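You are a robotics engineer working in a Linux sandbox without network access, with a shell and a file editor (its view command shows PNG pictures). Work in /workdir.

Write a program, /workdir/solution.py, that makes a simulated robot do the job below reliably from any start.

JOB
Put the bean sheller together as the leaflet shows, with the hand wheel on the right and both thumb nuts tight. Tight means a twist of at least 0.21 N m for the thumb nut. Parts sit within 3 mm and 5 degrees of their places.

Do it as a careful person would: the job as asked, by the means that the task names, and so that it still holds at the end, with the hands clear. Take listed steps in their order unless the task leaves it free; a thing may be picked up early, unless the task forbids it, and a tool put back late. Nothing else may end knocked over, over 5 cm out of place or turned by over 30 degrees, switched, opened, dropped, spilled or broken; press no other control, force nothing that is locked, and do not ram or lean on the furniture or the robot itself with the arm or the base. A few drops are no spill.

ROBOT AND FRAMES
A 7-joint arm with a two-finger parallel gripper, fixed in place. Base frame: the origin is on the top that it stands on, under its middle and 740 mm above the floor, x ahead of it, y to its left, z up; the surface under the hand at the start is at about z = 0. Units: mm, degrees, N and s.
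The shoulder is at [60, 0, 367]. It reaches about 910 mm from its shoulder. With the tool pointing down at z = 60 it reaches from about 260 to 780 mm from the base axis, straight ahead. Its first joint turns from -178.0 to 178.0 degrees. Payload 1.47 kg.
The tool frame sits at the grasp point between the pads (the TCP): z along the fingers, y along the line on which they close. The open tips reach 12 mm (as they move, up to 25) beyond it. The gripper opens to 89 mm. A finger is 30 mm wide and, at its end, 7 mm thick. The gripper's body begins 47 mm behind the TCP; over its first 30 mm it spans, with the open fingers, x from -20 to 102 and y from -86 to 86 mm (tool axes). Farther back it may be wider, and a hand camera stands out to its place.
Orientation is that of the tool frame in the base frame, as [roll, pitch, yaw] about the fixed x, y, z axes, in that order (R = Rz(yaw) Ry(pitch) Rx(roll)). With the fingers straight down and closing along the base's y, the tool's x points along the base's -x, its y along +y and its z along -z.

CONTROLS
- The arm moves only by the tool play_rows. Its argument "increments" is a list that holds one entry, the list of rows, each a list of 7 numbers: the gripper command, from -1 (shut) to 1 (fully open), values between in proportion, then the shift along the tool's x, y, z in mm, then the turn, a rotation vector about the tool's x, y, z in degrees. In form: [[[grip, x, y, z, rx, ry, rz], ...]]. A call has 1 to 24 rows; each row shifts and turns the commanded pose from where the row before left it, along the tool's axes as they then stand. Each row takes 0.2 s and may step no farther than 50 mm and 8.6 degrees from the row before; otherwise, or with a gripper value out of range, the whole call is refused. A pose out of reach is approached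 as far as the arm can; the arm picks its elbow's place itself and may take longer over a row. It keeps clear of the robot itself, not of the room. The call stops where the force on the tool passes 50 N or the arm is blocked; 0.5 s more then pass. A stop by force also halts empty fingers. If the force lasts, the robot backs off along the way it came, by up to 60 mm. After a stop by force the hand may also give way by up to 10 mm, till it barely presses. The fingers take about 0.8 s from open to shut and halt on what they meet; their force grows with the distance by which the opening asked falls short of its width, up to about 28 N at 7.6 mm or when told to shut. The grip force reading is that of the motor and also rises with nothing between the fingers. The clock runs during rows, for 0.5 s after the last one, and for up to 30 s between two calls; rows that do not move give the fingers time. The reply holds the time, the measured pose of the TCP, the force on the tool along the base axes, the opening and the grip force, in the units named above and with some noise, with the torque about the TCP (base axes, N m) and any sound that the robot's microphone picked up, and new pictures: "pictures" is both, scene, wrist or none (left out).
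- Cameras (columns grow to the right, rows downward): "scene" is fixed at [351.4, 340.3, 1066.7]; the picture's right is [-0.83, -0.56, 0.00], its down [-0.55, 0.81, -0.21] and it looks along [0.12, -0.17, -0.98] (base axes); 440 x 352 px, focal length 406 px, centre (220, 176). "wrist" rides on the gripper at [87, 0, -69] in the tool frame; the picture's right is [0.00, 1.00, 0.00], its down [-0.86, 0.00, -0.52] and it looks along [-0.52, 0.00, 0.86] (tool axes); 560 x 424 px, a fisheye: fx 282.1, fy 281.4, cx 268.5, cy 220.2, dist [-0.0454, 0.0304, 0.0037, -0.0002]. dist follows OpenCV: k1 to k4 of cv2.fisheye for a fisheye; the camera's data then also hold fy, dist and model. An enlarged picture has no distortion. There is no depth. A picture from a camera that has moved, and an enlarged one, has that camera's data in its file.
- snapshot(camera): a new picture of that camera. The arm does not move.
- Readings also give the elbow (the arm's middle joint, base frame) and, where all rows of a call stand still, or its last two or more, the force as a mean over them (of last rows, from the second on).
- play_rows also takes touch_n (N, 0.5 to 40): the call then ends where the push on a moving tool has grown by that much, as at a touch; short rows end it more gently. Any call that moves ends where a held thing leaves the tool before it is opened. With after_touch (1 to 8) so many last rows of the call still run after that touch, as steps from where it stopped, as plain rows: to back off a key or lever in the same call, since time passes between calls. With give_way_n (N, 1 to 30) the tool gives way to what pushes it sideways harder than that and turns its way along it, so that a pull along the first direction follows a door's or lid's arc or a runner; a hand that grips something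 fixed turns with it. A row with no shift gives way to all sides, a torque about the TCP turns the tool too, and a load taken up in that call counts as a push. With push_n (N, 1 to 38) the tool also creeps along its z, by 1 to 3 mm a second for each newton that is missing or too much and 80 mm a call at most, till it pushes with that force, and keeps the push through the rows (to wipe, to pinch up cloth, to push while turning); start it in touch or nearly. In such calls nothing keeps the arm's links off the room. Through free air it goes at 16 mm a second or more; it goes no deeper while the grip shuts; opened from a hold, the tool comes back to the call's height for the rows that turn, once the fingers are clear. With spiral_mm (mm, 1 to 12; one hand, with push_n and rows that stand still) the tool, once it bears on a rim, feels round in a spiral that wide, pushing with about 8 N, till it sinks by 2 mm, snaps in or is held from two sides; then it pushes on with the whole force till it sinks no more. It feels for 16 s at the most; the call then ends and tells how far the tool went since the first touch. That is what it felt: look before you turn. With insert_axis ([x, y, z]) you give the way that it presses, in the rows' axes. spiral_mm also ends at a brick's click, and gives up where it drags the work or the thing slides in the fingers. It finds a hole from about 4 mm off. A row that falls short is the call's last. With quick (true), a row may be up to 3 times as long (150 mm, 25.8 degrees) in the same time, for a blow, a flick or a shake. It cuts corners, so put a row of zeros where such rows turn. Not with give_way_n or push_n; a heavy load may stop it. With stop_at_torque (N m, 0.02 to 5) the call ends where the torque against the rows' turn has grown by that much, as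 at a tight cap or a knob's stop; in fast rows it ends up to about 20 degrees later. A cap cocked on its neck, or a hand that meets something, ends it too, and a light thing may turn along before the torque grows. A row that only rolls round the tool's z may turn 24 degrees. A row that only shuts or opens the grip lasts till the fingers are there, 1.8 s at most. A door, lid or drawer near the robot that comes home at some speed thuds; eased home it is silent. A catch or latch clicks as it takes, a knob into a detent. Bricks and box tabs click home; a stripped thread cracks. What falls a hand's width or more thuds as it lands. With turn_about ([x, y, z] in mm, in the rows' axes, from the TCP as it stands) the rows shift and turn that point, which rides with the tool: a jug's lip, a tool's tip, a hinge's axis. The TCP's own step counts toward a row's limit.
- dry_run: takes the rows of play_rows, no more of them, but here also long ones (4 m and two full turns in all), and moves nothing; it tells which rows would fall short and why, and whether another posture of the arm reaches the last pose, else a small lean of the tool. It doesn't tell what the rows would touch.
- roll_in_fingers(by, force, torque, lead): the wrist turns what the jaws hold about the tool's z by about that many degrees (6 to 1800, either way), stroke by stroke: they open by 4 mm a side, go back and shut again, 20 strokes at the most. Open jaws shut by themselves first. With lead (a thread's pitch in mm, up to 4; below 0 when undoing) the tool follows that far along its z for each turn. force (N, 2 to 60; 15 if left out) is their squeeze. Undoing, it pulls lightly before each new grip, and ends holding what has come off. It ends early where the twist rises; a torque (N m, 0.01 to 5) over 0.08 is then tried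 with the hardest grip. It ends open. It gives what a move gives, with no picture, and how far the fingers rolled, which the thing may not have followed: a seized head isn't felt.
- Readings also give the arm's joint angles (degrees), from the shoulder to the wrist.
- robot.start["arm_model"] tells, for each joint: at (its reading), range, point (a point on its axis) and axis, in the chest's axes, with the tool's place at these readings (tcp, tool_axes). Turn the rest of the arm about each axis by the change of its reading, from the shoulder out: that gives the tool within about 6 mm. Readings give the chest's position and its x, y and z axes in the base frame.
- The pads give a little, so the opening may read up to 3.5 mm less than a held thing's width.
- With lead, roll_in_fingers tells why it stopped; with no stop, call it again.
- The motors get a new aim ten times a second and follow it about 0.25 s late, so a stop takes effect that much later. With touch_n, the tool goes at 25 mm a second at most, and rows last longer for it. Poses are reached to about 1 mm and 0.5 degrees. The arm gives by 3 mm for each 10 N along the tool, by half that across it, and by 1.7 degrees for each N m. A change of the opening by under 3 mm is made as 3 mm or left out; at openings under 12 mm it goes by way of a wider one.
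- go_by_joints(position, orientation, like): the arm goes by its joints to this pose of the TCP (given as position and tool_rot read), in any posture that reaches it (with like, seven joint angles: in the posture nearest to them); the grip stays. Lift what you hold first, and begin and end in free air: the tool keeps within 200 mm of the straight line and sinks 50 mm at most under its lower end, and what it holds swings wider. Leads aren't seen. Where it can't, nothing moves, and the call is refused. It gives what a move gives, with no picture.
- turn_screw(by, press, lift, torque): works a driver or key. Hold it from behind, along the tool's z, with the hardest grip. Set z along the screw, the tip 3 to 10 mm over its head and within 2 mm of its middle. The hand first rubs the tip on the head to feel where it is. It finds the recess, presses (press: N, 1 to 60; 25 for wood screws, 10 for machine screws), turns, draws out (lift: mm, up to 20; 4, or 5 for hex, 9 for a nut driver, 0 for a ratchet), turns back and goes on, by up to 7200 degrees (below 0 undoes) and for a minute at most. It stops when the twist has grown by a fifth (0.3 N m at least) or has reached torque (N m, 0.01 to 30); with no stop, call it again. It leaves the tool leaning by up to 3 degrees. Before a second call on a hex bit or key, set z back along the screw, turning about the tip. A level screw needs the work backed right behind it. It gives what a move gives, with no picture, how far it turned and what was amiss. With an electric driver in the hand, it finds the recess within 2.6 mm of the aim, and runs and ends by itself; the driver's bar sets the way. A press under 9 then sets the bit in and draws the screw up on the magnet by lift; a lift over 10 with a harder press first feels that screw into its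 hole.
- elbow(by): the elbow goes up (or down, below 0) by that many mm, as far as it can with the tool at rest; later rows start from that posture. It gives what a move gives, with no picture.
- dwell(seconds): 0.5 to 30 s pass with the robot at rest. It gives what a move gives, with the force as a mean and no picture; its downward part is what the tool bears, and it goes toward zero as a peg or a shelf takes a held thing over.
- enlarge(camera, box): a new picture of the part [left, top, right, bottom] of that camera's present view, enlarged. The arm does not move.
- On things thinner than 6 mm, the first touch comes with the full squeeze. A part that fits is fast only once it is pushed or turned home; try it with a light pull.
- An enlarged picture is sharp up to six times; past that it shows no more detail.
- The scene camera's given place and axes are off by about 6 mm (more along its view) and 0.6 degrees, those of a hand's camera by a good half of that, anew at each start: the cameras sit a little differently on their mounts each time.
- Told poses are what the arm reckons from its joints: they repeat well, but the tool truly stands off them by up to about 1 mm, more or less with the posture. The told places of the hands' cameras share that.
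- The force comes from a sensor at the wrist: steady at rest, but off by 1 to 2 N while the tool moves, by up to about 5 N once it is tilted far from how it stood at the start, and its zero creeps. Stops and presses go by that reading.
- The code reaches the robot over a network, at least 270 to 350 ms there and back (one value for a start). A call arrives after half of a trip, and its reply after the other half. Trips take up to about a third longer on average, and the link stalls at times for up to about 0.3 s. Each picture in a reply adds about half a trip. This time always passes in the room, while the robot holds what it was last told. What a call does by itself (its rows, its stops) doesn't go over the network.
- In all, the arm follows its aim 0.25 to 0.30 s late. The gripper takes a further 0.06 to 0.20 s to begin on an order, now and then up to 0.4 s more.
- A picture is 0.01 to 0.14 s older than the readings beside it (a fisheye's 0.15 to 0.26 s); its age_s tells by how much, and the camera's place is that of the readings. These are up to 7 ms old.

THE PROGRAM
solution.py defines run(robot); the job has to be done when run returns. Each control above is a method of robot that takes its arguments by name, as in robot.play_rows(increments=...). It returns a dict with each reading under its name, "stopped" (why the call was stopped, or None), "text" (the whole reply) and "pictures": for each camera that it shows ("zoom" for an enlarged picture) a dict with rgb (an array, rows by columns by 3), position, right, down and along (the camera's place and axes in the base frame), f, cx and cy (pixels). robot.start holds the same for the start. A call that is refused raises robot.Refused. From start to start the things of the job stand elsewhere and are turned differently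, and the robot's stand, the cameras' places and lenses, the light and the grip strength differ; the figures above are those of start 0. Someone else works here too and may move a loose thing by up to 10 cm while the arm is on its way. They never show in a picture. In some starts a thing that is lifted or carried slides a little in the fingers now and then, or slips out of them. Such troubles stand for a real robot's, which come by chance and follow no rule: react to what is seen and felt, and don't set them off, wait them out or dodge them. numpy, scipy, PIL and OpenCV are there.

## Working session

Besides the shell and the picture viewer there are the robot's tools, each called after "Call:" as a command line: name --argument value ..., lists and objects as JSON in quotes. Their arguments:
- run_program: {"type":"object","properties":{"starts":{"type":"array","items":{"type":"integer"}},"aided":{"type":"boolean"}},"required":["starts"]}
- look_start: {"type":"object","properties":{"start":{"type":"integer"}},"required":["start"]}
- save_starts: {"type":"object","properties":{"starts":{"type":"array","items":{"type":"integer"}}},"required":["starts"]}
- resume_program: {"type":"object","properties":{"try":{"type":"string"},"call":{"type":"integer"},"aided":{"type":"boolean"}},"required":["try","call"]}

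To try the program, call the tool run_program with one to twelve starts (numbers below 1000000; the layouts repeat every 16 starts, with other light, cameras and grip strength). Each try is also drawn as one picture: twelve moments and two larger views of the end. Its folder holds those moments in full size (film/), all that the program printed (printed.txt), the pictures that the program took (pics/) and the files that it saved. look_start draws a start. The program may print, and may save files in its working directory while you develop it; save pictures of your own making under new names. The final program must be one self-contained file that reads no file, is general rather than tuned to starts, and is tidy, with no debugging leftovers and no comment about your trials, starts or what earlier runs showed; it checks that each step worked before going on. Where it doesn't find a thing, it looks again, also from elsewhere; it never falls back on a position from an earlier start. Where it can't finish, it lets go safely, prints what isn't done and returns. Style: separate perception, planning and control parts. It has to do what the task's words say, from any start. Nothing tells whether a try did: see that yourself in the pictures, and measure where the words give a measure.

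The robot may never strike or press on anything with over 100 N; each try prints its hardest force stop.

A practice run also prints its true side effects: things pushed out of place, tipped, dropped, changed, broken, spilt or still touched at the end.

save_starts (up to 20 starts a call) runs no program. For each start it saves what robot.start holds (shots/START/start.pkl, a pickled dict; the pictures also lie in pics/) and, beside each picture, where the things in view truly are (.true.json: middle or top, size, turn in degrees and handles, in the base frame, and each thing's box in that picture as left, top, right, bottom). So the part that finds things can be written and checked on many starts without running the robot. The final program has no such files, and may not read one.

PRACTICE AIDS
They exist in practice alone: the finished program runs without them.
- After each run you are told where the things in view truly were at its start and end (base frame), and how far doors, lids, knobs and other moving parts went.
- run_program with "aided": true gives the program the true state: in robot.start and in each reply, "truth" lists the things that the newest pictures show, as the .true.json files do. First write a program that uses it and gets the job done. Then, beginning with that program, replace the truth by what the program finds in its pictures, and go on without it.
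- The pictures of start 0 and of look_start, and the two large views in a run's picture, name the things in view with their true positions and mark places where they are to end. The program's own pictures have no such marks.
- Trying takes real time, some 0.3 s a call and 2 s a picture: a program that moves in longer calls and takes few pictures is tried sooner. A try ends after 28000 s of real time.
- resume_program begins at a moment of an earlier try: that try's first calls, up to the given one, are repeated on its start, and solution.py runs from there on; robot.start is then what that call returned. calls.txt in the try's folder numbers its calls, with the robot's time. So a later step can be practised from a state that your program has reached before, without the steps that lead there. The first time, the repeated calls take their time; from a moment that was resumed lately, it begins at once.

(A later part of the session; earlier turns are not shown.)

```bash
cd /workdir && cat src/40_kin.py src/42_plan.py
```

```text
# --------------------------------------------------------------------------
# Planning: the arm's kinematics
# --------------------------------------------------------------------------

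SHOULDER = np.array([60.0, 0, 367])
JOINT_POINTS = SHOULDER + np.array([(0, 0, 0), (0, 0, 0), (0, 0, 293), (52.5, 0, 293), (-25, 0, 635.5),
                                    (-25, 0, 635.5), (-101, 0, 732.5)])
JOINT_AXES = np.array([Z, Y, Z, Y, Z, Y, Z])
JOINT_LOW = np.array([-165, -110, -165, 4, -168, -88, -166])
JOINT_HIGH = np.array([165, 112, 165, 179, 168, 168, 166])
ARM_BALLS = [(3, (52.5, 0, 293), 75), (4, (-25, 0, 380), 60), (4, (-25, 0, 470), 55), (5, (-25, 0, 560), 70),
             (5, (-25, 0, 635.5), 80), (6, (-101, 0, 635.5), 65)]
TOOL_AT_ZERO = pose(SHOULDER + (-101, 0, 882.3), np.diag([-1.0, -1, 1]))
POINTING_DOWN = pose(rotation=np.diag([-1.0, 1, -1]))
CAMERA_ON_TOOL = pose((87, 0, -68.5), unit(np.array([Y, (-0.855, 0, -0.5185), (-0.5185, 0, 0.855)])).T)


def forward(joints):
    """The tool's pose for seven joint angles, and the centres of the balls that stand for the arm."""
    links = [np.eye(4)]
    for point, axis, angle in zip(JOINT_POINTS, JOINT_AXES, joints):
        links.append(links[-1] @ pose(point) @ turn(axis, angle) @ pose(-point))
    balls = [carry(links[link], SHOULDER + point) for link, point, _ in ARM_BALLS]
    return links[-1] @ TOOL_AT_ZERO, np.array(balls)


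def postures(tool):
    """Joint angles that reach a pose, one set for each of many angles of the last joint."""
    tool_x, tool_y, along = tool[:3, :3].T
    on_axis = tool[:3, 3] - 246.8 * along
    outward = on_axis - SHOULDER
    in_plane = np.arctan2(-(outward @ tool_y), outward @ tool_x)
    last = np.tile(in_plane + np.radians(np.arange(-180, 180, 1.5)), 2)
    branch = np.repeat([1, -1], len(last) // 2)[:, None]
    offset = np.cos(last)[:, None] * tool_x - np.sin(last)[:, None] * tool_y
    sixth_axis = np.cross(offset, along)
    to_wrist = outward - 76 * offset
    span = np.linalg.norm(to_wrist, axis=1)
    upper, lower = np.hypot(293, 52.5), np.hypot(342.5, 77.5)
    with np.errstate(invalid="ignore"):
        fourth = (np.arccos((span ** 2 - upper ** 2 - lower ** 2) / (2 * upper * lower))
                  + np.arctan2(52.5, 293) + np.arctan2(77.5, 342.5))
        cos4, sin4 = np.cos(fourth)[:, None], np.sin(fourth)[:, None]
        across, ahead = 52.5 * cos4 - 293 * sin4 - 77.5, 52.5 * sin4 + 293 * cos4 + 342.5
        flat = to_wrist - sixth_axis * np.einsum("ij,ij->i", to_wrist, sixth_axis)[:, None]
        share = ahead / np.linalg.norm(flat, axis=1, keepdims=True)
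        fifth_axis = unit(flat) * share + np.cross(sixth_axis, unit(flat)) * branch * np.sqrt(1 - share ** 2)
    forearm_x = (to_wrist - fifth_axis * ahead) / across
    fourth_axis = np.cross(fifth_axis, forearm_x)
    third_axis = fifth_axis * cos4 - forearm_x * sin4

    def swing(start, end, axis):
        return np.arctan2((np.cross(start, end) * axis).sum(-1), (start * end).sum(-1))

    lean = np.where((np.cross(Z, third_axis) * fourth_axis).sum(1) >= 0, 1, -1)
    second_axis = unit(np.cross(Z, third_axis)) * lean[:, None]
    joints = wrap(np.degrees(np.stack([
        swing(Y, second_axis, Z), swing(Z, third_axis, second_axis), swing(second_axis, fourth_axis, third_axis),
        fourth, swing(fourth_axis, sixth_axis, fifth_axis), swing(fifth_axis, along, sixth_axis), last], 1)))
    return joints[((joints >= JOINT_LOW) & (joints <= JOINT_HIGH)).all(1)]


def awkwardness(joints):
    """How far postures are from the plain one: elbow up, wrist unturned, joints off their limits."""
    joints = np.atleast_2d(joints)
    room = np.minimum(joints - JOINT_LOW, JOINT_HIGH - joints)
    return ((joints[:, 2] / 25) ** 2 + np.minimum((joints[:, 4] / 45) ** 2, 5)
            + (np.maximum(1 - room / 12, 0) ** 2).sum(1) + 0.3 * (joints[:, 6] / 150) ** 2)


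def posture(tool, near=None):
    """The best joint angles for a pose, or those nearest to given ones; None if out of reach."""
    options = postures(tool)
    if not len(options):
        return None
    cost = awkwardness(options) if near is None else ((options - near) ** 2).sum(1)
    return options[cost.argmin()]


def posture_change(start, end):
    """The largest turn of a link between two postures; an upright upper arm has its two turns in common."""
    change, lean = end - start, np.radians(start[1] + end[1]) / 2
    return np.abs([change[0] + change[2] * np.cos(lean), change[1], change[2] * np.sin(lean), *change[3:]]).max()


# --------------------------------------------------------------------------
# Planning: free room, grips and routes
# --------------------------------------------------------------------------

TRAVEL_HEIGHT = 138.0
LIFT = 12.0
STEEPEST = 62.0
LOOK_HEIGHT = 330.0
PRESS_OPENING = 13.5
NUT_OPENING = 35.0
NUT_TIPS = 7.0  # mm of the finger tips over the foot of a tight nut
BALL_RADII = np.array([radius for _, _, radius in ARM_BALLS], float)
TUCKED = posture(shift(400, 0, 400) @ turn(Z, 180) @ POINTING_DOWN)


@lru_cache(maxsize=None)
def hand_points(opening):
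    fingers = finger_pieces(opening)
    return np.vstack([surface_points(fingers[0::3] + fingers[1::3], 5),
                      surface_points(fingers[2::3] + [HAND_BODY], 7), surface_points(HAND_FITTINGS, 14)])


class Room:
    """Tells how much room the robot has to spare, beyond a margin round each thing, less `grace`."""
    AMPLE = 25.0

    def __init__(self, world, without=None, grace=0.0):
        margins = {FRAME: 1.0, REST: 2.0, LEAFLET: 4.0}
        solids = [(*thing.body, margins.get(thing.kind, 3.0)) for thing in world.things if thing is not without]
        solids += [(*body, 1.0) for body in world.built_bodies(without)] + [(*body, 6.0) for body in world.clutter]
        solids += [(STAND, np.eye(4), 2.0), (ARM_BASE, np.eye(4), 2.0)]
        self.solids = [(shape, inverse(place), margin - grace) for shape, place, margin in solids]
        self.middles = np.array([carry(place, shape.middle) for shape, place, _ in solids])
        self.radii = np.array([shape.radius + margin for shape, _, margin in solids])
        self.walls = [(normal, offset + 15 - grace) for normal, offset in world.walls]

    def spare(self, points, radii=0.0):
        radii = np.broadcast_to(radii, len(points))
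        least = min([self.AMPLE] + [(points @ normal - radii).min() - offset for normal, offset in self.walls])
        nearest = np.clip(self.middles, points.min(0), points.max(0))
        close = np.linalg.norm(nearest - self.middles, axis=1) - self.radii - radii.max() < self.AMPLE
        for shape, to_shape, margin in itertools.compress(self.solids, close):
            if shape is ARM_BASE and radii.any():
                continue
            local = carry(to_shape, points)
            near = np.maximum(shape.low - local, local - shape.high).max(1) - radii - margin < least
            if near.any():
                least = min(least, (shape.distance(local[near]) - radii[near]).min() - margin)
        return least

    def for_hand(self, tool, opening):
        points = carry(tool, hand_points(round(opening)))
        return self.spare(points) if points[:, 2].min() > 1.5 else -1.0

    def for_load(self, tool, load):
        return self.spare(carry(tool @ load.place, load.kind.shape.skin)) if load else self.AMPLE

    def for_arm(self, joints):
        return self.spare(forward(joints)[1], BALL_RADII)

    def plainest(self, options):
        """The least awkward of these postures that leaves the arm room, or None."""
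        ranked = options[awkwardness(options).argsort()]
        return next((joints for joints in ranked[:60:3] if self.for_arm(joints) > 5), None)


def lowest_point(tool, opening, load=None):
    hand = carry(tool, hand_points(round(opening)))[:, 2].min()
    return min(hand, load.kind.shape.lowest(tool @ load.place)) if load else hand


def raised(tool, opening, load=None):
    """The pose straight over or under this one at which the hand and its load are free to travel."""
    return shift(z=TRAVEL_HEIGHT - lowest_point(tool, opening, load)) @ tool


def tilt(tool):
    return angle_between(tool[:3, 2], -Z)


def between(start, end, step=15.0):
    count = int(np.linalg.norm(end[:3, 3] - start[:3, 3]) / step) + 1
    return [blend(start, end, i / count) for i in range(count + 1)]


@dataclass
class Station:
    """A pose for the tool among the things, and the pose and posture above from which it gets there."""
    tool: np.ndarray
    hover: np.ndarray
    joints: np.ndarray
    cost: float


def station(room, tool, hover, opening, low=None):
    """The station for a straight way between hover and tool, or None if that is blocked or out of reach."""
    spare = room.for_hand(tool, opening)
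    if spare <= 0:
        return None
    low = room.plainest(postures(tool)) if low is None else low
    high = None if low is None else posture(hover, low)
    if high is None or posture_change(low, high) > 60:
        return None
    for place in between(tool, hover)[1:]:
        spare = min(spare, room.for_hand(place, opening))
        if spare <= 0:
            return None
    spare = min(spare, room.for_arm(low), room.for_arm(high))
    cost = tilt_cost(tool) + awkwardness([low, high]).max() + 3 * (1 - min(spare / 12, 1)) ** 2
    return Station(tool, hover, high, cost) if spare > 0 else None


def tilt_cost(tool):
    return (tilt(tool) / 25) ** 2


def table_station(room, kind, place, grip):
    """The station at which a part that lies at this place is picked up or put down."""
    tool, load = place @ grip.tool, Load(kind, inverse(grip.tool), grip)
    if tilt(tool) > STEEPEST or not clears(kind, grip):
        return None
    hover = tool @ shift(z=(TRAVEL_HEIGHT - lowest_point(tool, grip.width, load)) / tool[2, 2])
    found = station(room, tool, hover, grip.opening)
    if found and all(room.for_load(step, load) > -1.5 for step in between(shift(z=LIFT) @ tool, hover)):
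        return found
    return None


@lru_cache(maxsize=None)
def clears(kind, grip):
    """Whether the hand keeps off the part itself, but for the pads' faces."""
    return kind.shape.distance(carry(grip.tool, hand_points(round(grip.width + 5)))).min() > 1.0


def seat_station(room, seat, place, load):
    """The station at which a held part goes straight down to where it is let go."""
    tool, opening = shift(z=seat.release) @ place @ inverse(load.place), load.grip.width + 8
    hover = raised(tool, opening, load)
    if tilt(tool) > 50 or room.for_load(hover, load) <= 0:
        return None
    return station(room, tool, hover, opening)


def deepest_push(room, tool, load):
    """How near to a seated pose the tool may push a part that drags, and so slides back in the fingers."""
    return next(height for height in range(-5, 80) if room.for_hand(shift(z=height) @ tool, load.grip.width + 8) > 0)


def press_station(room, place, near):
    """The station at which the finger tips, astride the posts, bear on a seated bearing's flanges."""
    stations = []
    for lean, flip in itertools.product((0, -8, 8, -16, 16, -30, 30), (90, -90)):
        tips = place @ shift(z=BEARING_HEIGHT) @ turn(X, lean) @ turn(Z, flip) @ POINTING_DOWN
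        tool = shift(z=15 * np.sin(np.radians(abs(lean)))) @ tips @ shift(z=-tip_reach(PRESS_OPENING))
        found = station(room, tool, raised(tool, PRESS_OPENING), PRESS_OPENING + 2)
        if found:
            stations.append((found.cost + 0.2 * abs(lean) + 0.004 * np.abs(found.joints - near).max(), found))
    return min(stations, key=lambda entry: entry[0])[1] if stations else None


def plan_strokes(room, place):
    """The station at which the strokes on a thumb nut begin, and how many degrees each may turn."""
    grip = place @ shift(z=NUT_TIPS + tip_reach(NUT_OPENING - 7)) @ POINTING_DOWN
    middle = room.plainest(np.vstack([postures(grip @ turn(Z, yaw)) for yaw in (0, 180)]) * (1, 1, 1, 1, 1, 1, 0))
    if middle is None:
        return None, 0
    stroke = [np.r_[middle[:6], last] for last in range(-130, 131, 10)]
    runs = itertools.groupby(stroke, lambda joints: room.for_hand(forward(joints)[0], NUT_OPENING) > 0)
    for run in sorted((list(run) for free, run in runs if free), key=len, reverse=True):
        for first, joints in enumerate(run[:-3]):
            tool = forward(joints)[0]
            found = station(room, tool, raised(tool, NUT_OPENING), NUT_OPENING, joints)
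            if found:
                return found, 10 * (len(run) - first - 1)
    return None, 0


@dataclass
class Transfer:
    """One pick and place; `seat` is None where the part is only set down in a better way."""
    thing: Thing
    grip: Grip
    pick: Station
    goal: np.ndarray
    put: Station
    seat: Seat
    cost: float


def best_transfer(room, thing, grips, goals, put_station, seat=None):
    """The cheapest way to bring a thing to one of the goal poses with one of the grips."""
    options = [(grip.cost + tilt_cost(thing.place @ grip.tool) + tilt_cost(goal @ grip.tool), grip, goal)
               for grip in grips if tilt(thing.place @ grip.tool) < STEEPEST
               for goal in goals if tilt(goal @ grip.tool) < STEEPEST]
    picks, puts, best = {}, {}, None
    for least, grip, goal in sorted(options, key=lambda option: option[0]):
        if best and least >= best.cost - 1:
            break
        if grip not in picks:
            picks[grip] = table_station(room, thing.kind, thing.place, grip)
        if not picks[grip]:
            continue
        key = (grip.width, *np.round(goal @ grip.tool, 1).flat)
        if key not in puts:
            puts[key] = put_station(goal, grip)
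        if puts[key]:
            cost = grip.cost + picks[grip].cost + puts[key].cost
            if not best or cost < best.cost:
                best = Transfer(thing, grip, picks[grip], goal, puts[key], seat, cost)
    return best


def plan_fitting(world, thing, seat, shunned=()):
    room, kind = Room(world, thing), thing.kind
    return best_transfer(room, thing, [grip for grip in kind.grips if grip.fits and grip not in shunned],
                         [world.frame.place @ seat.place @ same for same in kind.alike],
                         lambda goal, grip: seat_station(room, seat, goal, Load(kind, inverse(grip.tool), grip)), seat)


def free_spots(world, room, thing):
    """Spots in easy reach with room for the part and for the hand above it, the nearer ones first."""
    spots = []
    for radius, bearing in itertools.product(range(280, 601, 30), range(-90, 91, 5)):
        spot = carry(pose(SHOULDER * X) @ turn(Z, bearing), radius * X)
        if all(spot @ normal - offset > 90 for normal, offset in world.table_edges):
            low = room.spare(np.array([spot + 20 * Z]), max(thing.kind.shape.radius, 30) + 20)
            high = room.spare(circle(spot + 110 * Z, 75), 25)
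            if min(low, high) > 0:
                way = np.linalg.norm(spot - thing.middle) + np.linalg.norm(spot - world.frame.middle)
                spots.append((0.1 * way - 3 * (low + high) + 0.3 * abs(radius - 400), spot))
    chosen = []
    for _, spot in sorted(spots, key=lambda entry: entry[0]):
        if all(np.linalg.norm(spot - other) > 70 for other in chosen + [thing.middle]):
            chosen.append(spot)
    return chosen[:3]


def resting_poses(kind, attitude, spot):
    return [pose(spot) @ turn(Z, yaw) @ kind.lying(attitude) @ same
            for yaw in range(0, 360, 45) for same in kind.alike if abs(same[2, 2]) < 0.999 or same[0, 0] > 0.999]


def plan_setting_down(world, thing, shunned=()):
    """Move a part that can't be built in as it lies to a free spot, as near to upright as one move allows."""
    room, kind = Room(world, thing), thing.kind
    grips = [grip for grip in kind.grips if grip not in shunned]
    leaning = angle_between(thing.place[:3, 2], Z)
    attitudes = [kind.upright] + [fallen for fallen in kind.fallen if angle_between(fallen[:3, 2], Z) < leaning - 45]
    for attitude, spot in itertools.product(attitudes, free_spots(world, room, thing)):
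        transfer = best_transfer(room, thing, grips, resting_poses(kind, attitude, spot),
                                 lambda goal, grip: table_station(room, kind, goal, grip))
        if transfer:
            return transfer
    return None


def plan_putting_aside(world, tool):
    """A pose on the table for the held part, and the station for it; None if there is no room."""
    room, kind = Room(world), world.load.kind
    grip = replace(world.load.grip, tool=inverse(world.load.place))
    spots = free_spots(world, room, Thing(kind, tool @ world.load.place))
    for attitude, spot in itertools.product([kind.upright] + kind.fallen, spots):
        options = [(goal, table_station(room, kind, goal, grip)) for goal in resting_poses(kind, attitude, spot)]
        if any(found for _, found in options):
            return min((option for option in options if option[1]), key=lambda option: option[1].cost)
    return None


def over_table(azimuth, radius, height):
    """The tool pointing down at a place given about the arm's first axis, with the camera to its left."""
    return pose(SHOULDER * X) @ turn(Z, azimuth) @ shift(radius, 0, height) @ turn(Z, 90) @ POINTING_DOWN


def lookouts(room, target, opening):
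    """Postures from which the hand camera sees a point well, each from another side."""
    way, found = target - SHOULDER, []
    radius = np.clip(np.hypot(*way[:2]), 330, 600)
    bases = [posture(over_table(heading(way) + aside, radius - back, LOOK_HEIGHT))
             for back, aside in ((0, 0), (80, 0), (0, 15), (0, -15), (160, 0), (0, 30), (0, -30))]
    for last in (0, 120, -120, 60, -60):
        for joints in (np.r_[base[:6], last] for base in bases if base is not None):
            tool = forward(joints)[0]
            right, down, along = carry(inverse(tool @ CAMERA_ON_TOOL), target)
            in_view = -0.8 * along < down < 0.1 * along and np.hypot(right, down) < along
            if in_view and min(room.for_hand(tool, opening), room.for_arm(joints)) > 10:
                found.append(joints)
                break
    return found


def plan_route(room, start, end, opening, load=None):
    """Postures that lead from one posture to another by straight moves of the joints, or None."""
    def spare(joints):
        tool, balls = forward(joints)
        return min(room.for_hand(tool, opening), room.for_load(tool, load), room.spare(balls, BALL_RADII),
                   lowest_point(tool, opening, load) - TRAVEL_HEIGHT + 16)

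    def free(a, b):
        if (*a, *b) not in tested:
            wanted = min(8.0, spare(a) - 1, spare(b) - 1)
            count = int(np.abs((b - a) * (1, 1, 1, 1, 0.5, 0.5, 0.25)).max() / 1.5) + 2
            tested[(*a, *b)] = all(spare(joints) > wanted for joints in np.linspace(a, b, count)[1:-1])
        return tested[(*a, *b)]

    def escapes(joints):
        tool, tucked = forward(joints)[0], np.r_[heading(forward(joints)[0][:3, 3] - SHOULDER), TUCKED[1:6], joints[6]]
        higher = [(posture(shift(z=rise) @ tool, joints), rise) for rise in (40, 100, 180, 260)]
        ways = [([], 0)] + [([high], rise) for high, rise in higher if high is not None and spare(high) > 0]
        if spare(tucked) > 0:
            ways += [(way + [tucked], cost + 300) for way, cost in ways]
        return ways

    tested = {}
    pairs = sorted(itertools.product(escapes(start), escapes(end)), key=lambda pair: pair[0][1] + pair[1][1])
    for (out, _), (back, _) in pairs:
        route = [start, *out, *back[::-1], end]
        if all(free(a, b) for a, b in zip(route, route[1:])):
            return [joints for a, b in zip(route, route[1:])
                    for joints in np.linspace(a, b, int(np.abs(b - a)[:4].max() / 50) + 2)[1:]]
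    return None
```

```bash
cd /workdir && cat src/50_arm.py src/55_scout.py src/60_job.py
```

```text
# --------------------------------------------------------------------------
# Control: the arm, the fingers and the hand camera
# --------------------------------------------------------------------------

class Trouble(Exception):
    """A step did not work."""


class Arm:
    """Moves the robot and keeps its readings; `aim` is the pose that it was last told."""
    FULL_OPENING = 88.8
    GIVE, SIDE_GIVE = 0.3, 0.15  # mm that the arm yields for each newton, along the tool and across it

    def __init__(self, robot):
        self.robot, self.command = robot, 1.0
        self._note(robot.start)
        self.aim, self.zero = self.tool, self.wrench
        self.camera = Camera(robot.start["pictures"]["wrist"])
        self.camera_on_tool = inverse(self.tool) @ self.camera.told

    def _note(self, reply):
        self.tool = pose(reply["position"], Rotation.from_euler("xyz", reply["tool_rot"], degrees=True).as_matrix())
        self.joints = np.array(reply["joint angles"], float)
        self.wrench = np.r_[reply.get("mean force", reply["force"]), reply["moment"]]
        self.opening, self.stopped, self.at_rest = reply["grip_width"], reply["stopped"], False

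    def _near(self, target, distance, angle):
        miss = offset_between(target, self.tool, target[:3, 3])
        return np.linalg.norm(miss[:3]) < distance and np.linalg.norm(miss[3:]) < np.radians(angle)

    def _play(self, places, **options):
        """Play one row for each pose. Rows count to a tenth, so each makes up for the rounding before it."""
        rows, start = [], self.aim
        for place in places:
            change = inverse(self.aim) @ place
            row = np.round(np.r_[change[:3, 3], np.degrees(rotation_vector(change))], 1)
            self.aim = self.aim @ twist(np.r_[row[:3], np.radians(row[3:])])
            rows.append([self.command, *row.tolist()])
        self._note(self.robot.play_rows(increments=[rows], **options))
        if self.stopped and "row's line" in self.stopped:
            way = self.aim[:3, 3] - start[:3, 3]
            self.aim = blend(start, self.aim, (self.tool[:3, 3] - start[:3, 3]) @ way / max(way @ way, 1e-6))
        elif self.stopped:
            self.aim = self.tool
        return not self.stopped

    def line(self, target, step=30.0, **options):
        """Go straight to a pose, in rows no longer than `step`, and tell whether the tool got there."""
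        way = offset_between(self.aim, target, self.aim[:3, 3])
        count = int(max(np.linalg.norm(way[:3]) / step, np.degrees(np.linalg.norm(way[3:])) / 6)) + 1
        places = [blend(self.aim, target, (i + 1) / count) for i in range(count)]
        if not all(self._play(places[first:first + 24], **options) for first in range(0, count, 24)):
            return False
        if not self._near(target, 2.5, 1.5):
            self.settle()
        return self._near(target, 2.5, 1.5)

    def roll(self, degrees, advance=0.0, **options):
        """Turn about the tool's own axis while advancing along it."""
        count = int(abs(degrees) / 20) + 1
        shares = np.arange(1, count + 1) / count
        return self._play([self.aim @ shift(z=advance * share) @ turn(Z, degrees * share) for share in shares], **options)

    def roll_back(self, start):
        """Go back to a pose from which the tool has rolled on, by the way that it came."""
        rolled = (heading((inverse(start) @ self.aim)[:3, 0]) + 30) % 360 - 30
        count = int(abs(rolled) / 22) + 1
        drift = self.aim @ turn(Z, -rolled)
        self._play([drift @ turn(Z, rolled * share) for share in np.linspace(1, 0, count + 1)[1:]] + [start])

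    def home_in(self, target):
        """Go to a pose and work off what the arm misses it by."""
        self.line(target, 10)
        for _ in range(4):
            self.settle()
            if np.linalg.norm((self.tool - target)[:2, 3]) < 0.2:
                break
            self.aim = self.tool
            self._play([target])
        self.settle()
        self.aim = self.tool

    def push_on(self, step, row):
        """Push `step` mm further down in rows no longer than `row`, yielding to what pushes sideways."""
        target, count = shift(*np.clip(self.push[:2] * self.SIDE_GIVE, -2, 2), -step) @ self.aim, int(np.ceil(step / row))
        self._play([blend(self.aim, target, (i + 1) / count) for i in range(count)])
        return not self.stopped or "left the tool" in self.stopped

    def push_down(self, height, most, slowly_below):
        """Push down until the tool is as low as `height` or the force reaches `most`."""
        for _ in range(80):
            left = self.tool[2, 3] - height
            step = np.clip(min((most + 3 - self.push[2]) * self.GIVE, left + 1), 1.5, 4)
            if left < 0.4 or self.push[2] >= most or not self.push_on(step, 0.5 if self.tool[2, 3] < slowly_below else 2):
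                break

    def lever(self, point):
        """How far beside a point, on its level, the upward force on the tool bears."""
        moment = 1000 * self.push[3:] + np.cross(self.tool[:3, 3] - point, self.push[:3])
        return np.cross(Z, moment) / max(self.push[2], 1)

    def ease_off(self):
        """Take back a push, so that the tool stays where it is but no longer presses."""
        self.line(pose(self.tool[:3, 3], self.aim[:3, :3]), 4)

    def rise_to(self, height):
        return self.line(shift(z=max(height - self.aim[2, 3], 0)) @ self.aim)

    def swing(self, joints):
        """Go to a posture by the joints, or along the same way by rows if that is refused."""
        target = forward(joints)[0]
        try:
            self._note(self.robot.go_by_joints(
                position=target[:3, 3].tolist(), like=joints.tolist(),
                orientation=Rotation.from_matrix(target[:3, :3]).as_euler("xyz", degrees=True).tolist()))
        except self.robot.Refused:
            way = np.linspace(self.joints, joints, int(np.abs(joints - self.joints).max() / 25) + 2)[1:]
            return all(self.line(forward(step)[0]) for step in way)
        there = not self.stopped and self._near(target, 3, 2)
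        self.aim = target if there else self.tool
        return there

    def settle(self):
        """Let the arm come to rest."""
        if not self.at_rest:
            self._note(self.robot.dwell(seconds=0.5))
            self.at_rest = True
            if not self._near(self.aim, 0.9, 0.7) and np.linalg.norm(self.push[:3]) < 2.5:
                self.aim = self.tool

    def tare(self, readings=1):
        self.settle()
        wrenches = [self.wrench]
        while len(wrenches) < readings:
            self.at_rest = False
            self.settle()
            wrenches.append(self.wrench)
        self.zero = np.mean(wrenches, axis=0)

    @property
    def push(self):
        """The force and torque on the tool since it was last tared."""
        return self.wrench - self.zero

    def open_to(self, width):
        self.command = round(float(np.clip(2 * width / self.FULL_OPENING - 1, -1, 1)), 2)
        self._play([self.aim])

    def shut(self):
        self.open_to(0)

    def _view(self, reply, name):
        return View(reply["pictures"][name], self.camera.mount, [(hand_shape(round(self.opening)), self.tool)])

    def look(self):
        self.settle()
        return self._view(self.robot.snapshot(camera="wrist"), "wrist")

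    def look_closely(self, points, margin):
        """An enlarged picture of these points and the margin (mm) round them."""
        self.settle()
        camera = self.camera
        camera.told = self.tool @ self.camera_on_tool
        pixels = camera.project(points)
        middle = (pixels.min(0) + pixels.max(0)) / 2
        if not camera.shows(middle, 5):
            return self.look()
        half = np.maximum(np.ptp(pixels, axis=0) / 2 + margin * camera.pixels_per_mm(points.mean(0)), 35)
        corners = np.r_[np.maximum(middle - half, 0), np.minimum(middle + half, camera.size)]
        return self._view(self.robot.enlarge(camera="wrist", box=corners.astype(int).tolist()), "zoom")


def check_load(arm, world):
    if world.load and arm.opening < min(world.load.grip.width - 6, 8):
        name, world.load = world.load.kind.name, None
        raise Trouble(f"the {name} slipped out of the fingers")


def travel(arm, world, joints):
    """Go to a posture by a free route."""
    route = plan_route(Room(world), arm.joints, joints, arm.opening, world.load)
    if route is None:
        raise Trouble("the arm has no free way")
    for step in route:
        arrived = arm.swing(step)
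        check_load(arm, world)
        if not arrived:
            raise Trouble("the arm did not get where it was sent")


# --------------------------------------------------------------------------
# Control: looking for things and measuring them
# --------------------------------------------------------------------------

class Scout:
    """Takes the pictures that keep the world up to date."""
    CONVINCING = 0.45  # the share of a shape's edges that a picture has to bear out

    def __init__(self, arm, world):
        self.arm, self.world = arm, world

    def held(self):
        load = self.world.load
        return [(load.kind.shape, self.arm.tool @ load.place)] if load else []

    def calibrate(self):
        """Find the camera's true seat on the hand, from pictures of the frame."""
        frame, views = self.world.frame, []
        for joints in sorted(lookouts(Room(self.world), frame.middle, self.arm.opening)[:3], key=lambda j: -j[6]):
            travel(self.arm, self.world, joints)
            views.append(self.arm.look_closely(carry(frame.place, FRAME.shape.corners), 16))
        self.arm.camera.mount, frame.place = calibrate(FRAME.shape, frame.place, views)

    def measure(self, thing):
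        """Measure a thing afresh from where the hand is."""
        shape, others = thing.kind.shape, self.world.bodies(thing) + self.held()
        view = self.arm.look_closely(carry(thing.place, shape.corners), 14)
        fit = refine(shape, search(shape, thing.place, view, others, 9, 6), [view], others, ON_TABLE)
        if fit.support < self.CONVINCING:
            raise Trouble(f"the {thing.kind.name} is not where it was")
        thing.place = fit.place

    def measure_load(self):
        """Measure how the held part sits between the pads."""
        self.arm.settle()
        (shape, guess), = self.held()
        view, axes = self.arm.look_closely(carry(guess, shape.corners), 14), self.arm.tool[:3, [2, 0, 1]]
        for reach, swing in ((6, 8), (14, 30)):
            fit = refine(shape, search(shape, guess, view, (), reach, swing, axes), [view], (),
                         Leeway((4, 4, 0.5), (0.7, 0.7, 4), axes))
            if fit.support >= self.CONVINCING:
                self.world.load.place = inverse(self.arm.tool) @ fit.place
                return
        raise Trouble(f"the {self.world.load.kind.name} has moved in the fingers")

    def align(self):
        """Measure the held part and the frame just under it in one picture, where their errors cancel."""
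        self.arm.settle()
        frame, ((shape, guess),) = self.world.frame, self.held()
        corners = carry(guess, shape.corners)
        view = self.arm.look_closely(np.vstack([corners, corners - 11 * Z]), 16)
        fit = refine(shape, guess, [view], self.world.bodies(),
                     Leeway((1, 1, 0.5), (0.7, 0.7, 1.5), self.arm.tool[:3, [2, 0, 1]]))
        if fit.support < 0.7:
            self.measure_load()
        else:
            self.world.load.place = inverse(self.arm.tool) @ fit.place
        frame.place = refine(FRAME.shape, frame.place, [view], self.world.bodies(frame) + self.held(),
                             Leeway((1, 1, 0.3), (0.03, 0.03, 0.1))).place

    def inspect(self, seat, place):
        """The pose of the part that is in a seat or on its way there, or None if there is none."""
        shape, seated, others = seat.kind.shape, self.world.frame.place @ place, self.world.bodies(seat)
        corners = carry(seated, shape.corners)
        view = self.arm.look_closely(np.vstack([corners, corners + seat.entry * Z]), 12)
        fits = [refine(shape, shift(z=height) @ seated, [view], others, Leeway((0.5, 0.5, 2), (1.5, 1.5, 1.5)))
                for height in np.arange(0, seat.entry, 3)]
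        fit = max(fits, key=lambda fit: fit.support)
        return fit.place if fit.support >= self.CONVINCING else None


# --------------------------------------------------------------------------
# The job
# --------------------------------------------------------------------------

class Job:
    ATTEMPTS = 8
    FIRM_PUSH = 42.0
    SNUG, TIGHT_ENOUGH, TIGHT = 0.12, 0.26, 0.33  # N m
    FEELING_OFFSETS = [(0, 0), (0, 0), (0.8, 0), (-0.8, 0), (0, 1), (0, -1), (1.6, 0), (-1.6, 0)]

    def __init__(self, robot):
        self.arm, self.world = Arm(robot), World()
        self.scout = Scout(self.arm, self.world)
        self.shunned = []

    def assemble(self):
        """Build the parts in, in the leaflet's order, and return the seats that are not done."""
        for done, seat in enumerate(SEATS):
            if not self.fill(seat, look_first=done == 0):
                return SEATS[done:]
        return []

    def fill(self, seat, look_first):
        for _ in range(self.ATTEMPTS):
            try:
                if look_first:
                    self.take_stock(seat)
                look_first = False
                if seat not in self.world.built:
                    self.bring(seat)
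                if seat in self.world.built:
                    self.secure(seat)
                    return True
            except Trouble as trouble:
                print(f"{seat.name}: {trouble}")
                look_first = True
        return False

    def take_stock(self, seat):
        self.back_out()
        self.scout.survey()
        if self.world.load:
            self.put_aside()

    def back_out(self):
        """Go straight up to where the hand is free to travel."""
        self.arm.rise_to(raised(self.arm.aim, self.arm.opening, self.world.load)[2, 3])

    # Moving a part

    def bring(self, seat):
        """Take a part to its seat or, if none lies well for that, lay one down in a better way."""
        parts, mouth = self.world.of_kind(seat.kind), carry(self.world.frame.place @ seat.place, seat.entry * Z)
        parts = [part for part in parts if np.linalg.norm(part.place[:3, 3] - mouth) < 25] or parts
        if not parts:
            raise Trouble(f"no {seat.kind.name} is to be seen")
        transfers = [plan for part in parts if (plan := plan_fitting(self.world, part, seat, self.shunned))]
        transfers = transfers or [plan for part in parts if (plan := plan_setting_down(self.world, part, self.shunned))]
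        if not transfers:
            self.shunned = []
            raise Trouble(f"the {seat.kind.name} is out of reach")
        transfer = min(transfers, key=lambda plan: plan.cost)
        self.pick(transfer.thing, transfer.grip, transfer.pick)
        if transfer.seat:
            self.build_in(seat, inverse(self.world.frame.place) @ transfer.goal, transfer.put)
        else:
            self.set_down(transfer.goal, transfer.put)

    def pick(self, thing, grip, planned):
        arm, world = self.arm, self.world
        travel(arm, world, planned.joints)
        arm.open_to(grip.opening)
        self.scout.measure(thing)
        tool = thing.place @ grip.tool
        hover = tool @ inverse(planned.tool) @ planned.hover
        arm.line(hover)
        if not (arm.line(tool @ shift(z=-45), 20) and arm.line(tool, 10, touch_n=5)):
            self.shunned.append(grip)
            arm.line(hover)
            raise Trouble(f"the hand met something on its way to the {thing.kind.name}")
        arm.shut()
        if not -4.5 < arm.opening - grip.width < 2.5:
            arm.open_to(grip.opening)
            arm.line(hover)
            raise Trouble(f"the fingers missed the {thing.kind.name}")
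        world.things.remove(thing)
        world.load = Load(thing.kind, inverse(grip.tool), grip)
        lifted = arm.line(shift(z=LIFT) @ tool, 6) and arm.line(hover)
        check_load(arm, world)
        if not lifted:
            raise Trouble(f"the {thing.kind.name} did not come free")

    def let_go(self):
        self.arm.open_to(self.world.load.grip.width + 8)
        self.world.load = None

    def set_down(self, goal, planned):
        arm, world = self.arm, self.world
        travel(arm, world, planned.joints)
        with suppress(Trouble):
            self.scout.measure_load()
        kind, tool = world.load.kind, goal @ inverse(world.load.place)
        hover = tool @ inverse(planned.tool) @ planned.hover
        arm.line(hover)
        arm.line(shift(z=LIFT) @ tool, 20)
        arm.line(shift(z=-6) @ tool, 3, touch_n=4)
        check_load(arm, world)
        self.let_go()
        world.things.append(Thing(kind, goal))
        arm.line(hover)

    def put_aside(self):
        with suppress(Trouble):
            self.scout.measure_load()
        plan = plan_putting_aside(self.world, self.arm.tool)
        if plan is None:
            raise Trouble(f"there is no room to put the {self.world.load.kind.name} down")
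        self.set_down(*plan)

    # Building a part in

    def build_in(self, seat, place, planned):
        """Lower the held part to its pose `place` in the frame, feeling about if it does not enter."""
        arm, world = self.arm, self.world
        travel(arm, world, planned.joints)
        self.scout.measure_load()
        self.scout.measure(world.frame)
        aside = 0.0
        for offset in self.FEELING_OFFSETS:
            found = seat_station(Room(world, grace=1.5), seat, world.frame.place @ place, world.load)
            if not found:
                raise Trouble(f"the {seat.kind.name} can't go in as it is held")
            if arm.aim[2, 3] > found.hover[2, 3] - 5:
                arm.line(found.hover)
            arm.line(shift(z=seat.entry + 3) @ self.seated_tool(place), 20)
            check_load(arm, world)
            self.scout.align()
            if seat.kind is BEARING:
                entered, aside = self.slide_in(seat, place, aside)
            else:
                entered = self.lower(seat, self.seated_tool(shift(*offset) @ place))
            check_load(arm, world)
            if entered:
                self.let_go()
                world.built[seat] = place
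                return self.back_out()
            arm.rise_to(self.seated_tool(place)[2, 3] + seat.entry + 3)
        raise Trouble(f"the {seat.kind.name} does not go in")

    def seated_tool(self, place):
        return self.world.frame.place @ place @ inverse(self.world.load.place)

    def lower(self, seat, seated):
        """Go down towards the tool's pose for the seated part, and tell whether the part went in."""
        arm = self.arm
        arm.home_in(shift(z=seat.entry + 2) @ seated)
        arm.line(shift(z=-1.5) @ seated, 3, touch_n=4)
        return arm.tool[2, 3] - seated[2, 3] < seat.entered

    def slide_in(self, seat, place, aside):
        """Push a bearing into its slot, `aside` mm along the frame from where the pictures put that.

        Its flanges have half a millimetre of play on the posts. One that lands on a post shows by bearing
        off the middle; the result then is False, with the offset to try next.
        """
        arm, frame = self.arm, self.world.frame.place
        seated = self.seated_tool(shift(aside) @ place)
        mouth = carry(frame @ place, seat.entry * Z)
        arm.home_in(shift(z=seat.entry - 2) @ seated)
        arm.tare(readings=3)
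        for _ in range(25):
            arm.push_on(1.5, 0.5)
            lever = arm.lever(mouth) @ frame[:3, 0]
            if arm.tool[2, 3] < seated[2, 3] + seat.entry - 11:
                deepest = deepest_push(Room(self.world), seated, self.world.load)
                arm.push_down(seated[2, 3] + deepest, self.FIRM_PUSH, slowly_below=seated[2, 3] + 6)
                break
            if arm.push[2] > self.FIRM_PUSH or arm.push[2] > 13 and abs(lever) > 2.5 + 25 / arm.push[2]:
                break
        arm.ease_off()
        return arm.tool[2, 3] - seated[2, 3] < seat.entered, aside + 0.6 * np.sign(lever)

    def secure(self, seat):
        """See that a part sits right, after pressing it home or tightening it if it needs that."""
        found, height = self.inspect(seat)
        if seat.kind is NUT and height < seat.entered:
            self.tighten(seat)
            found, height = self.inspect(seat)
        elif seat.kind is BEARING and height > 1.2:
            self.press_home(seat, height)
            found, height = self.inspect(seat)
        if height > max(seat.entered, 4):
            del self.world.built[seat]
            self.world.things.append(Thing(seat.kind, found))
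        if height > 2.8:
            raise Trouble(f"it stands {height:.0f} mm too high")

    def inspect(self, seat):
        """The pose of the part in a seat, and how high it stands over its place."""
        arm, world = self.arm, self.world
        if np.linalg.norm(arm.tool[:3, 3] - (world.frame.place @ seat.place)[:3, 3]) > 170:
            travel(arm, world, lookouts(Room(world), (world.frame.place @ seat.place)[:3, 3], arm.opening)[0])
        self.scout.measure(world.frame)
        found = self.scout.inspect(seat, world.built[seat])
        if found is None:
            del world.built[seat]
            raise Trouble("it is not in its place")
        middle = seat.kind.shape.middle
        return found, (carry(found, middle) - carry(world.frame.place @ world.built[seat], middle))[2]

    def press_home(self, seat, height):
        arm, world = self.arm, self.world
        found = press_station(Room(world, seat), world.frame.place @ world.built[seat], arm.joints)
        if not found:
            raise Trouble("the fingers can't reach it to press it")
        travel(arm, world, found.joints)
        arm.open_to(PRESS_OPENING)
        arm.home_in(shift(z=max(height, seat.entry - BEARING_HEIGHT) + 4) @ found.tool)
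        arm.tare()
        arm.line(shift(z=-3) @ found.tool, 3, touch_n=4)
        arm.push_down(found.tool[2, 3] - 3, self.FIRM_PUSH, slowly_below=found.tool[2, 3] + 5)
        arm.ease_off()
        arm.open_to(PRESS_OPENING + 6)
        arm.line(found.hover)
        arm.open_to(30)

    # Tightening a nut

    def tighten(self, seat):
        arm, world = self.arm, self.world
        start, sweep = plan_strokes(Room(world), world.frame.place @ seat.place)
        if not start:
            raise Trouble("the fingers can't reach it to turn it")
        travel(arm, world, start.joints)
        arm.open_to(NUT_OPENING)
        if not arm.line(start.tool, 5, touch_n=5):
            raise Trouble("the fingers do not go round it")
        snug = False
        for _ in range(int(3600 / sweep) + 6):
            arm.tare()
            arm.shut()
            if arm.opening < 20:
                break
            if snug:
                twist_held = self.draw_up(sweep)
                snug = twist_held > self.SNUG / 2
                if twist_held >= self.TIGHT_ENOUGH:
                    arm.open_to(NUT_OPENING)
                    return self.back_out()
            else:
                snug = not arm.roll(sweep, 1.3 * sweep / 360, stop_at_torque=self.SNUG)
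            arm.open_to(NUT_OPENING)
            arm.roll_back(start.tool)
        arm.open_to(NUT_OPENING)
        raise Trouble("it does not get tight")

    def draw_up(self, sweep):
        """Turn on in small steps until the nut is tight, and return the greatest twist that it held."""
        most = 0.0
        for _ in range(min(int(sweep / 3), 16)):
            self.arm.roll(3)
            most = max(most, self.arm.push[5])
            if most >= self.TIGHT:
                break
        return most

    # Leaving

    def withdraw(self):
        """Put down what is still held and take the hand well clear."""
        self.back_out()
        if self.world.load:
            with suppress(Trouble):
                self.put_aside()
        self.arm.rise_to(self.arm.aim[2, 3] + 100)


def run(robot):
    job = Job(robot)
    undone = job.assemble()
    job.withdraw()
    if undone:
        print("Not done:", ", ".join(seat.name for seat in undone))
    else:
        print("The bean sheller is assembled and both thumb nuts are tight.")
```

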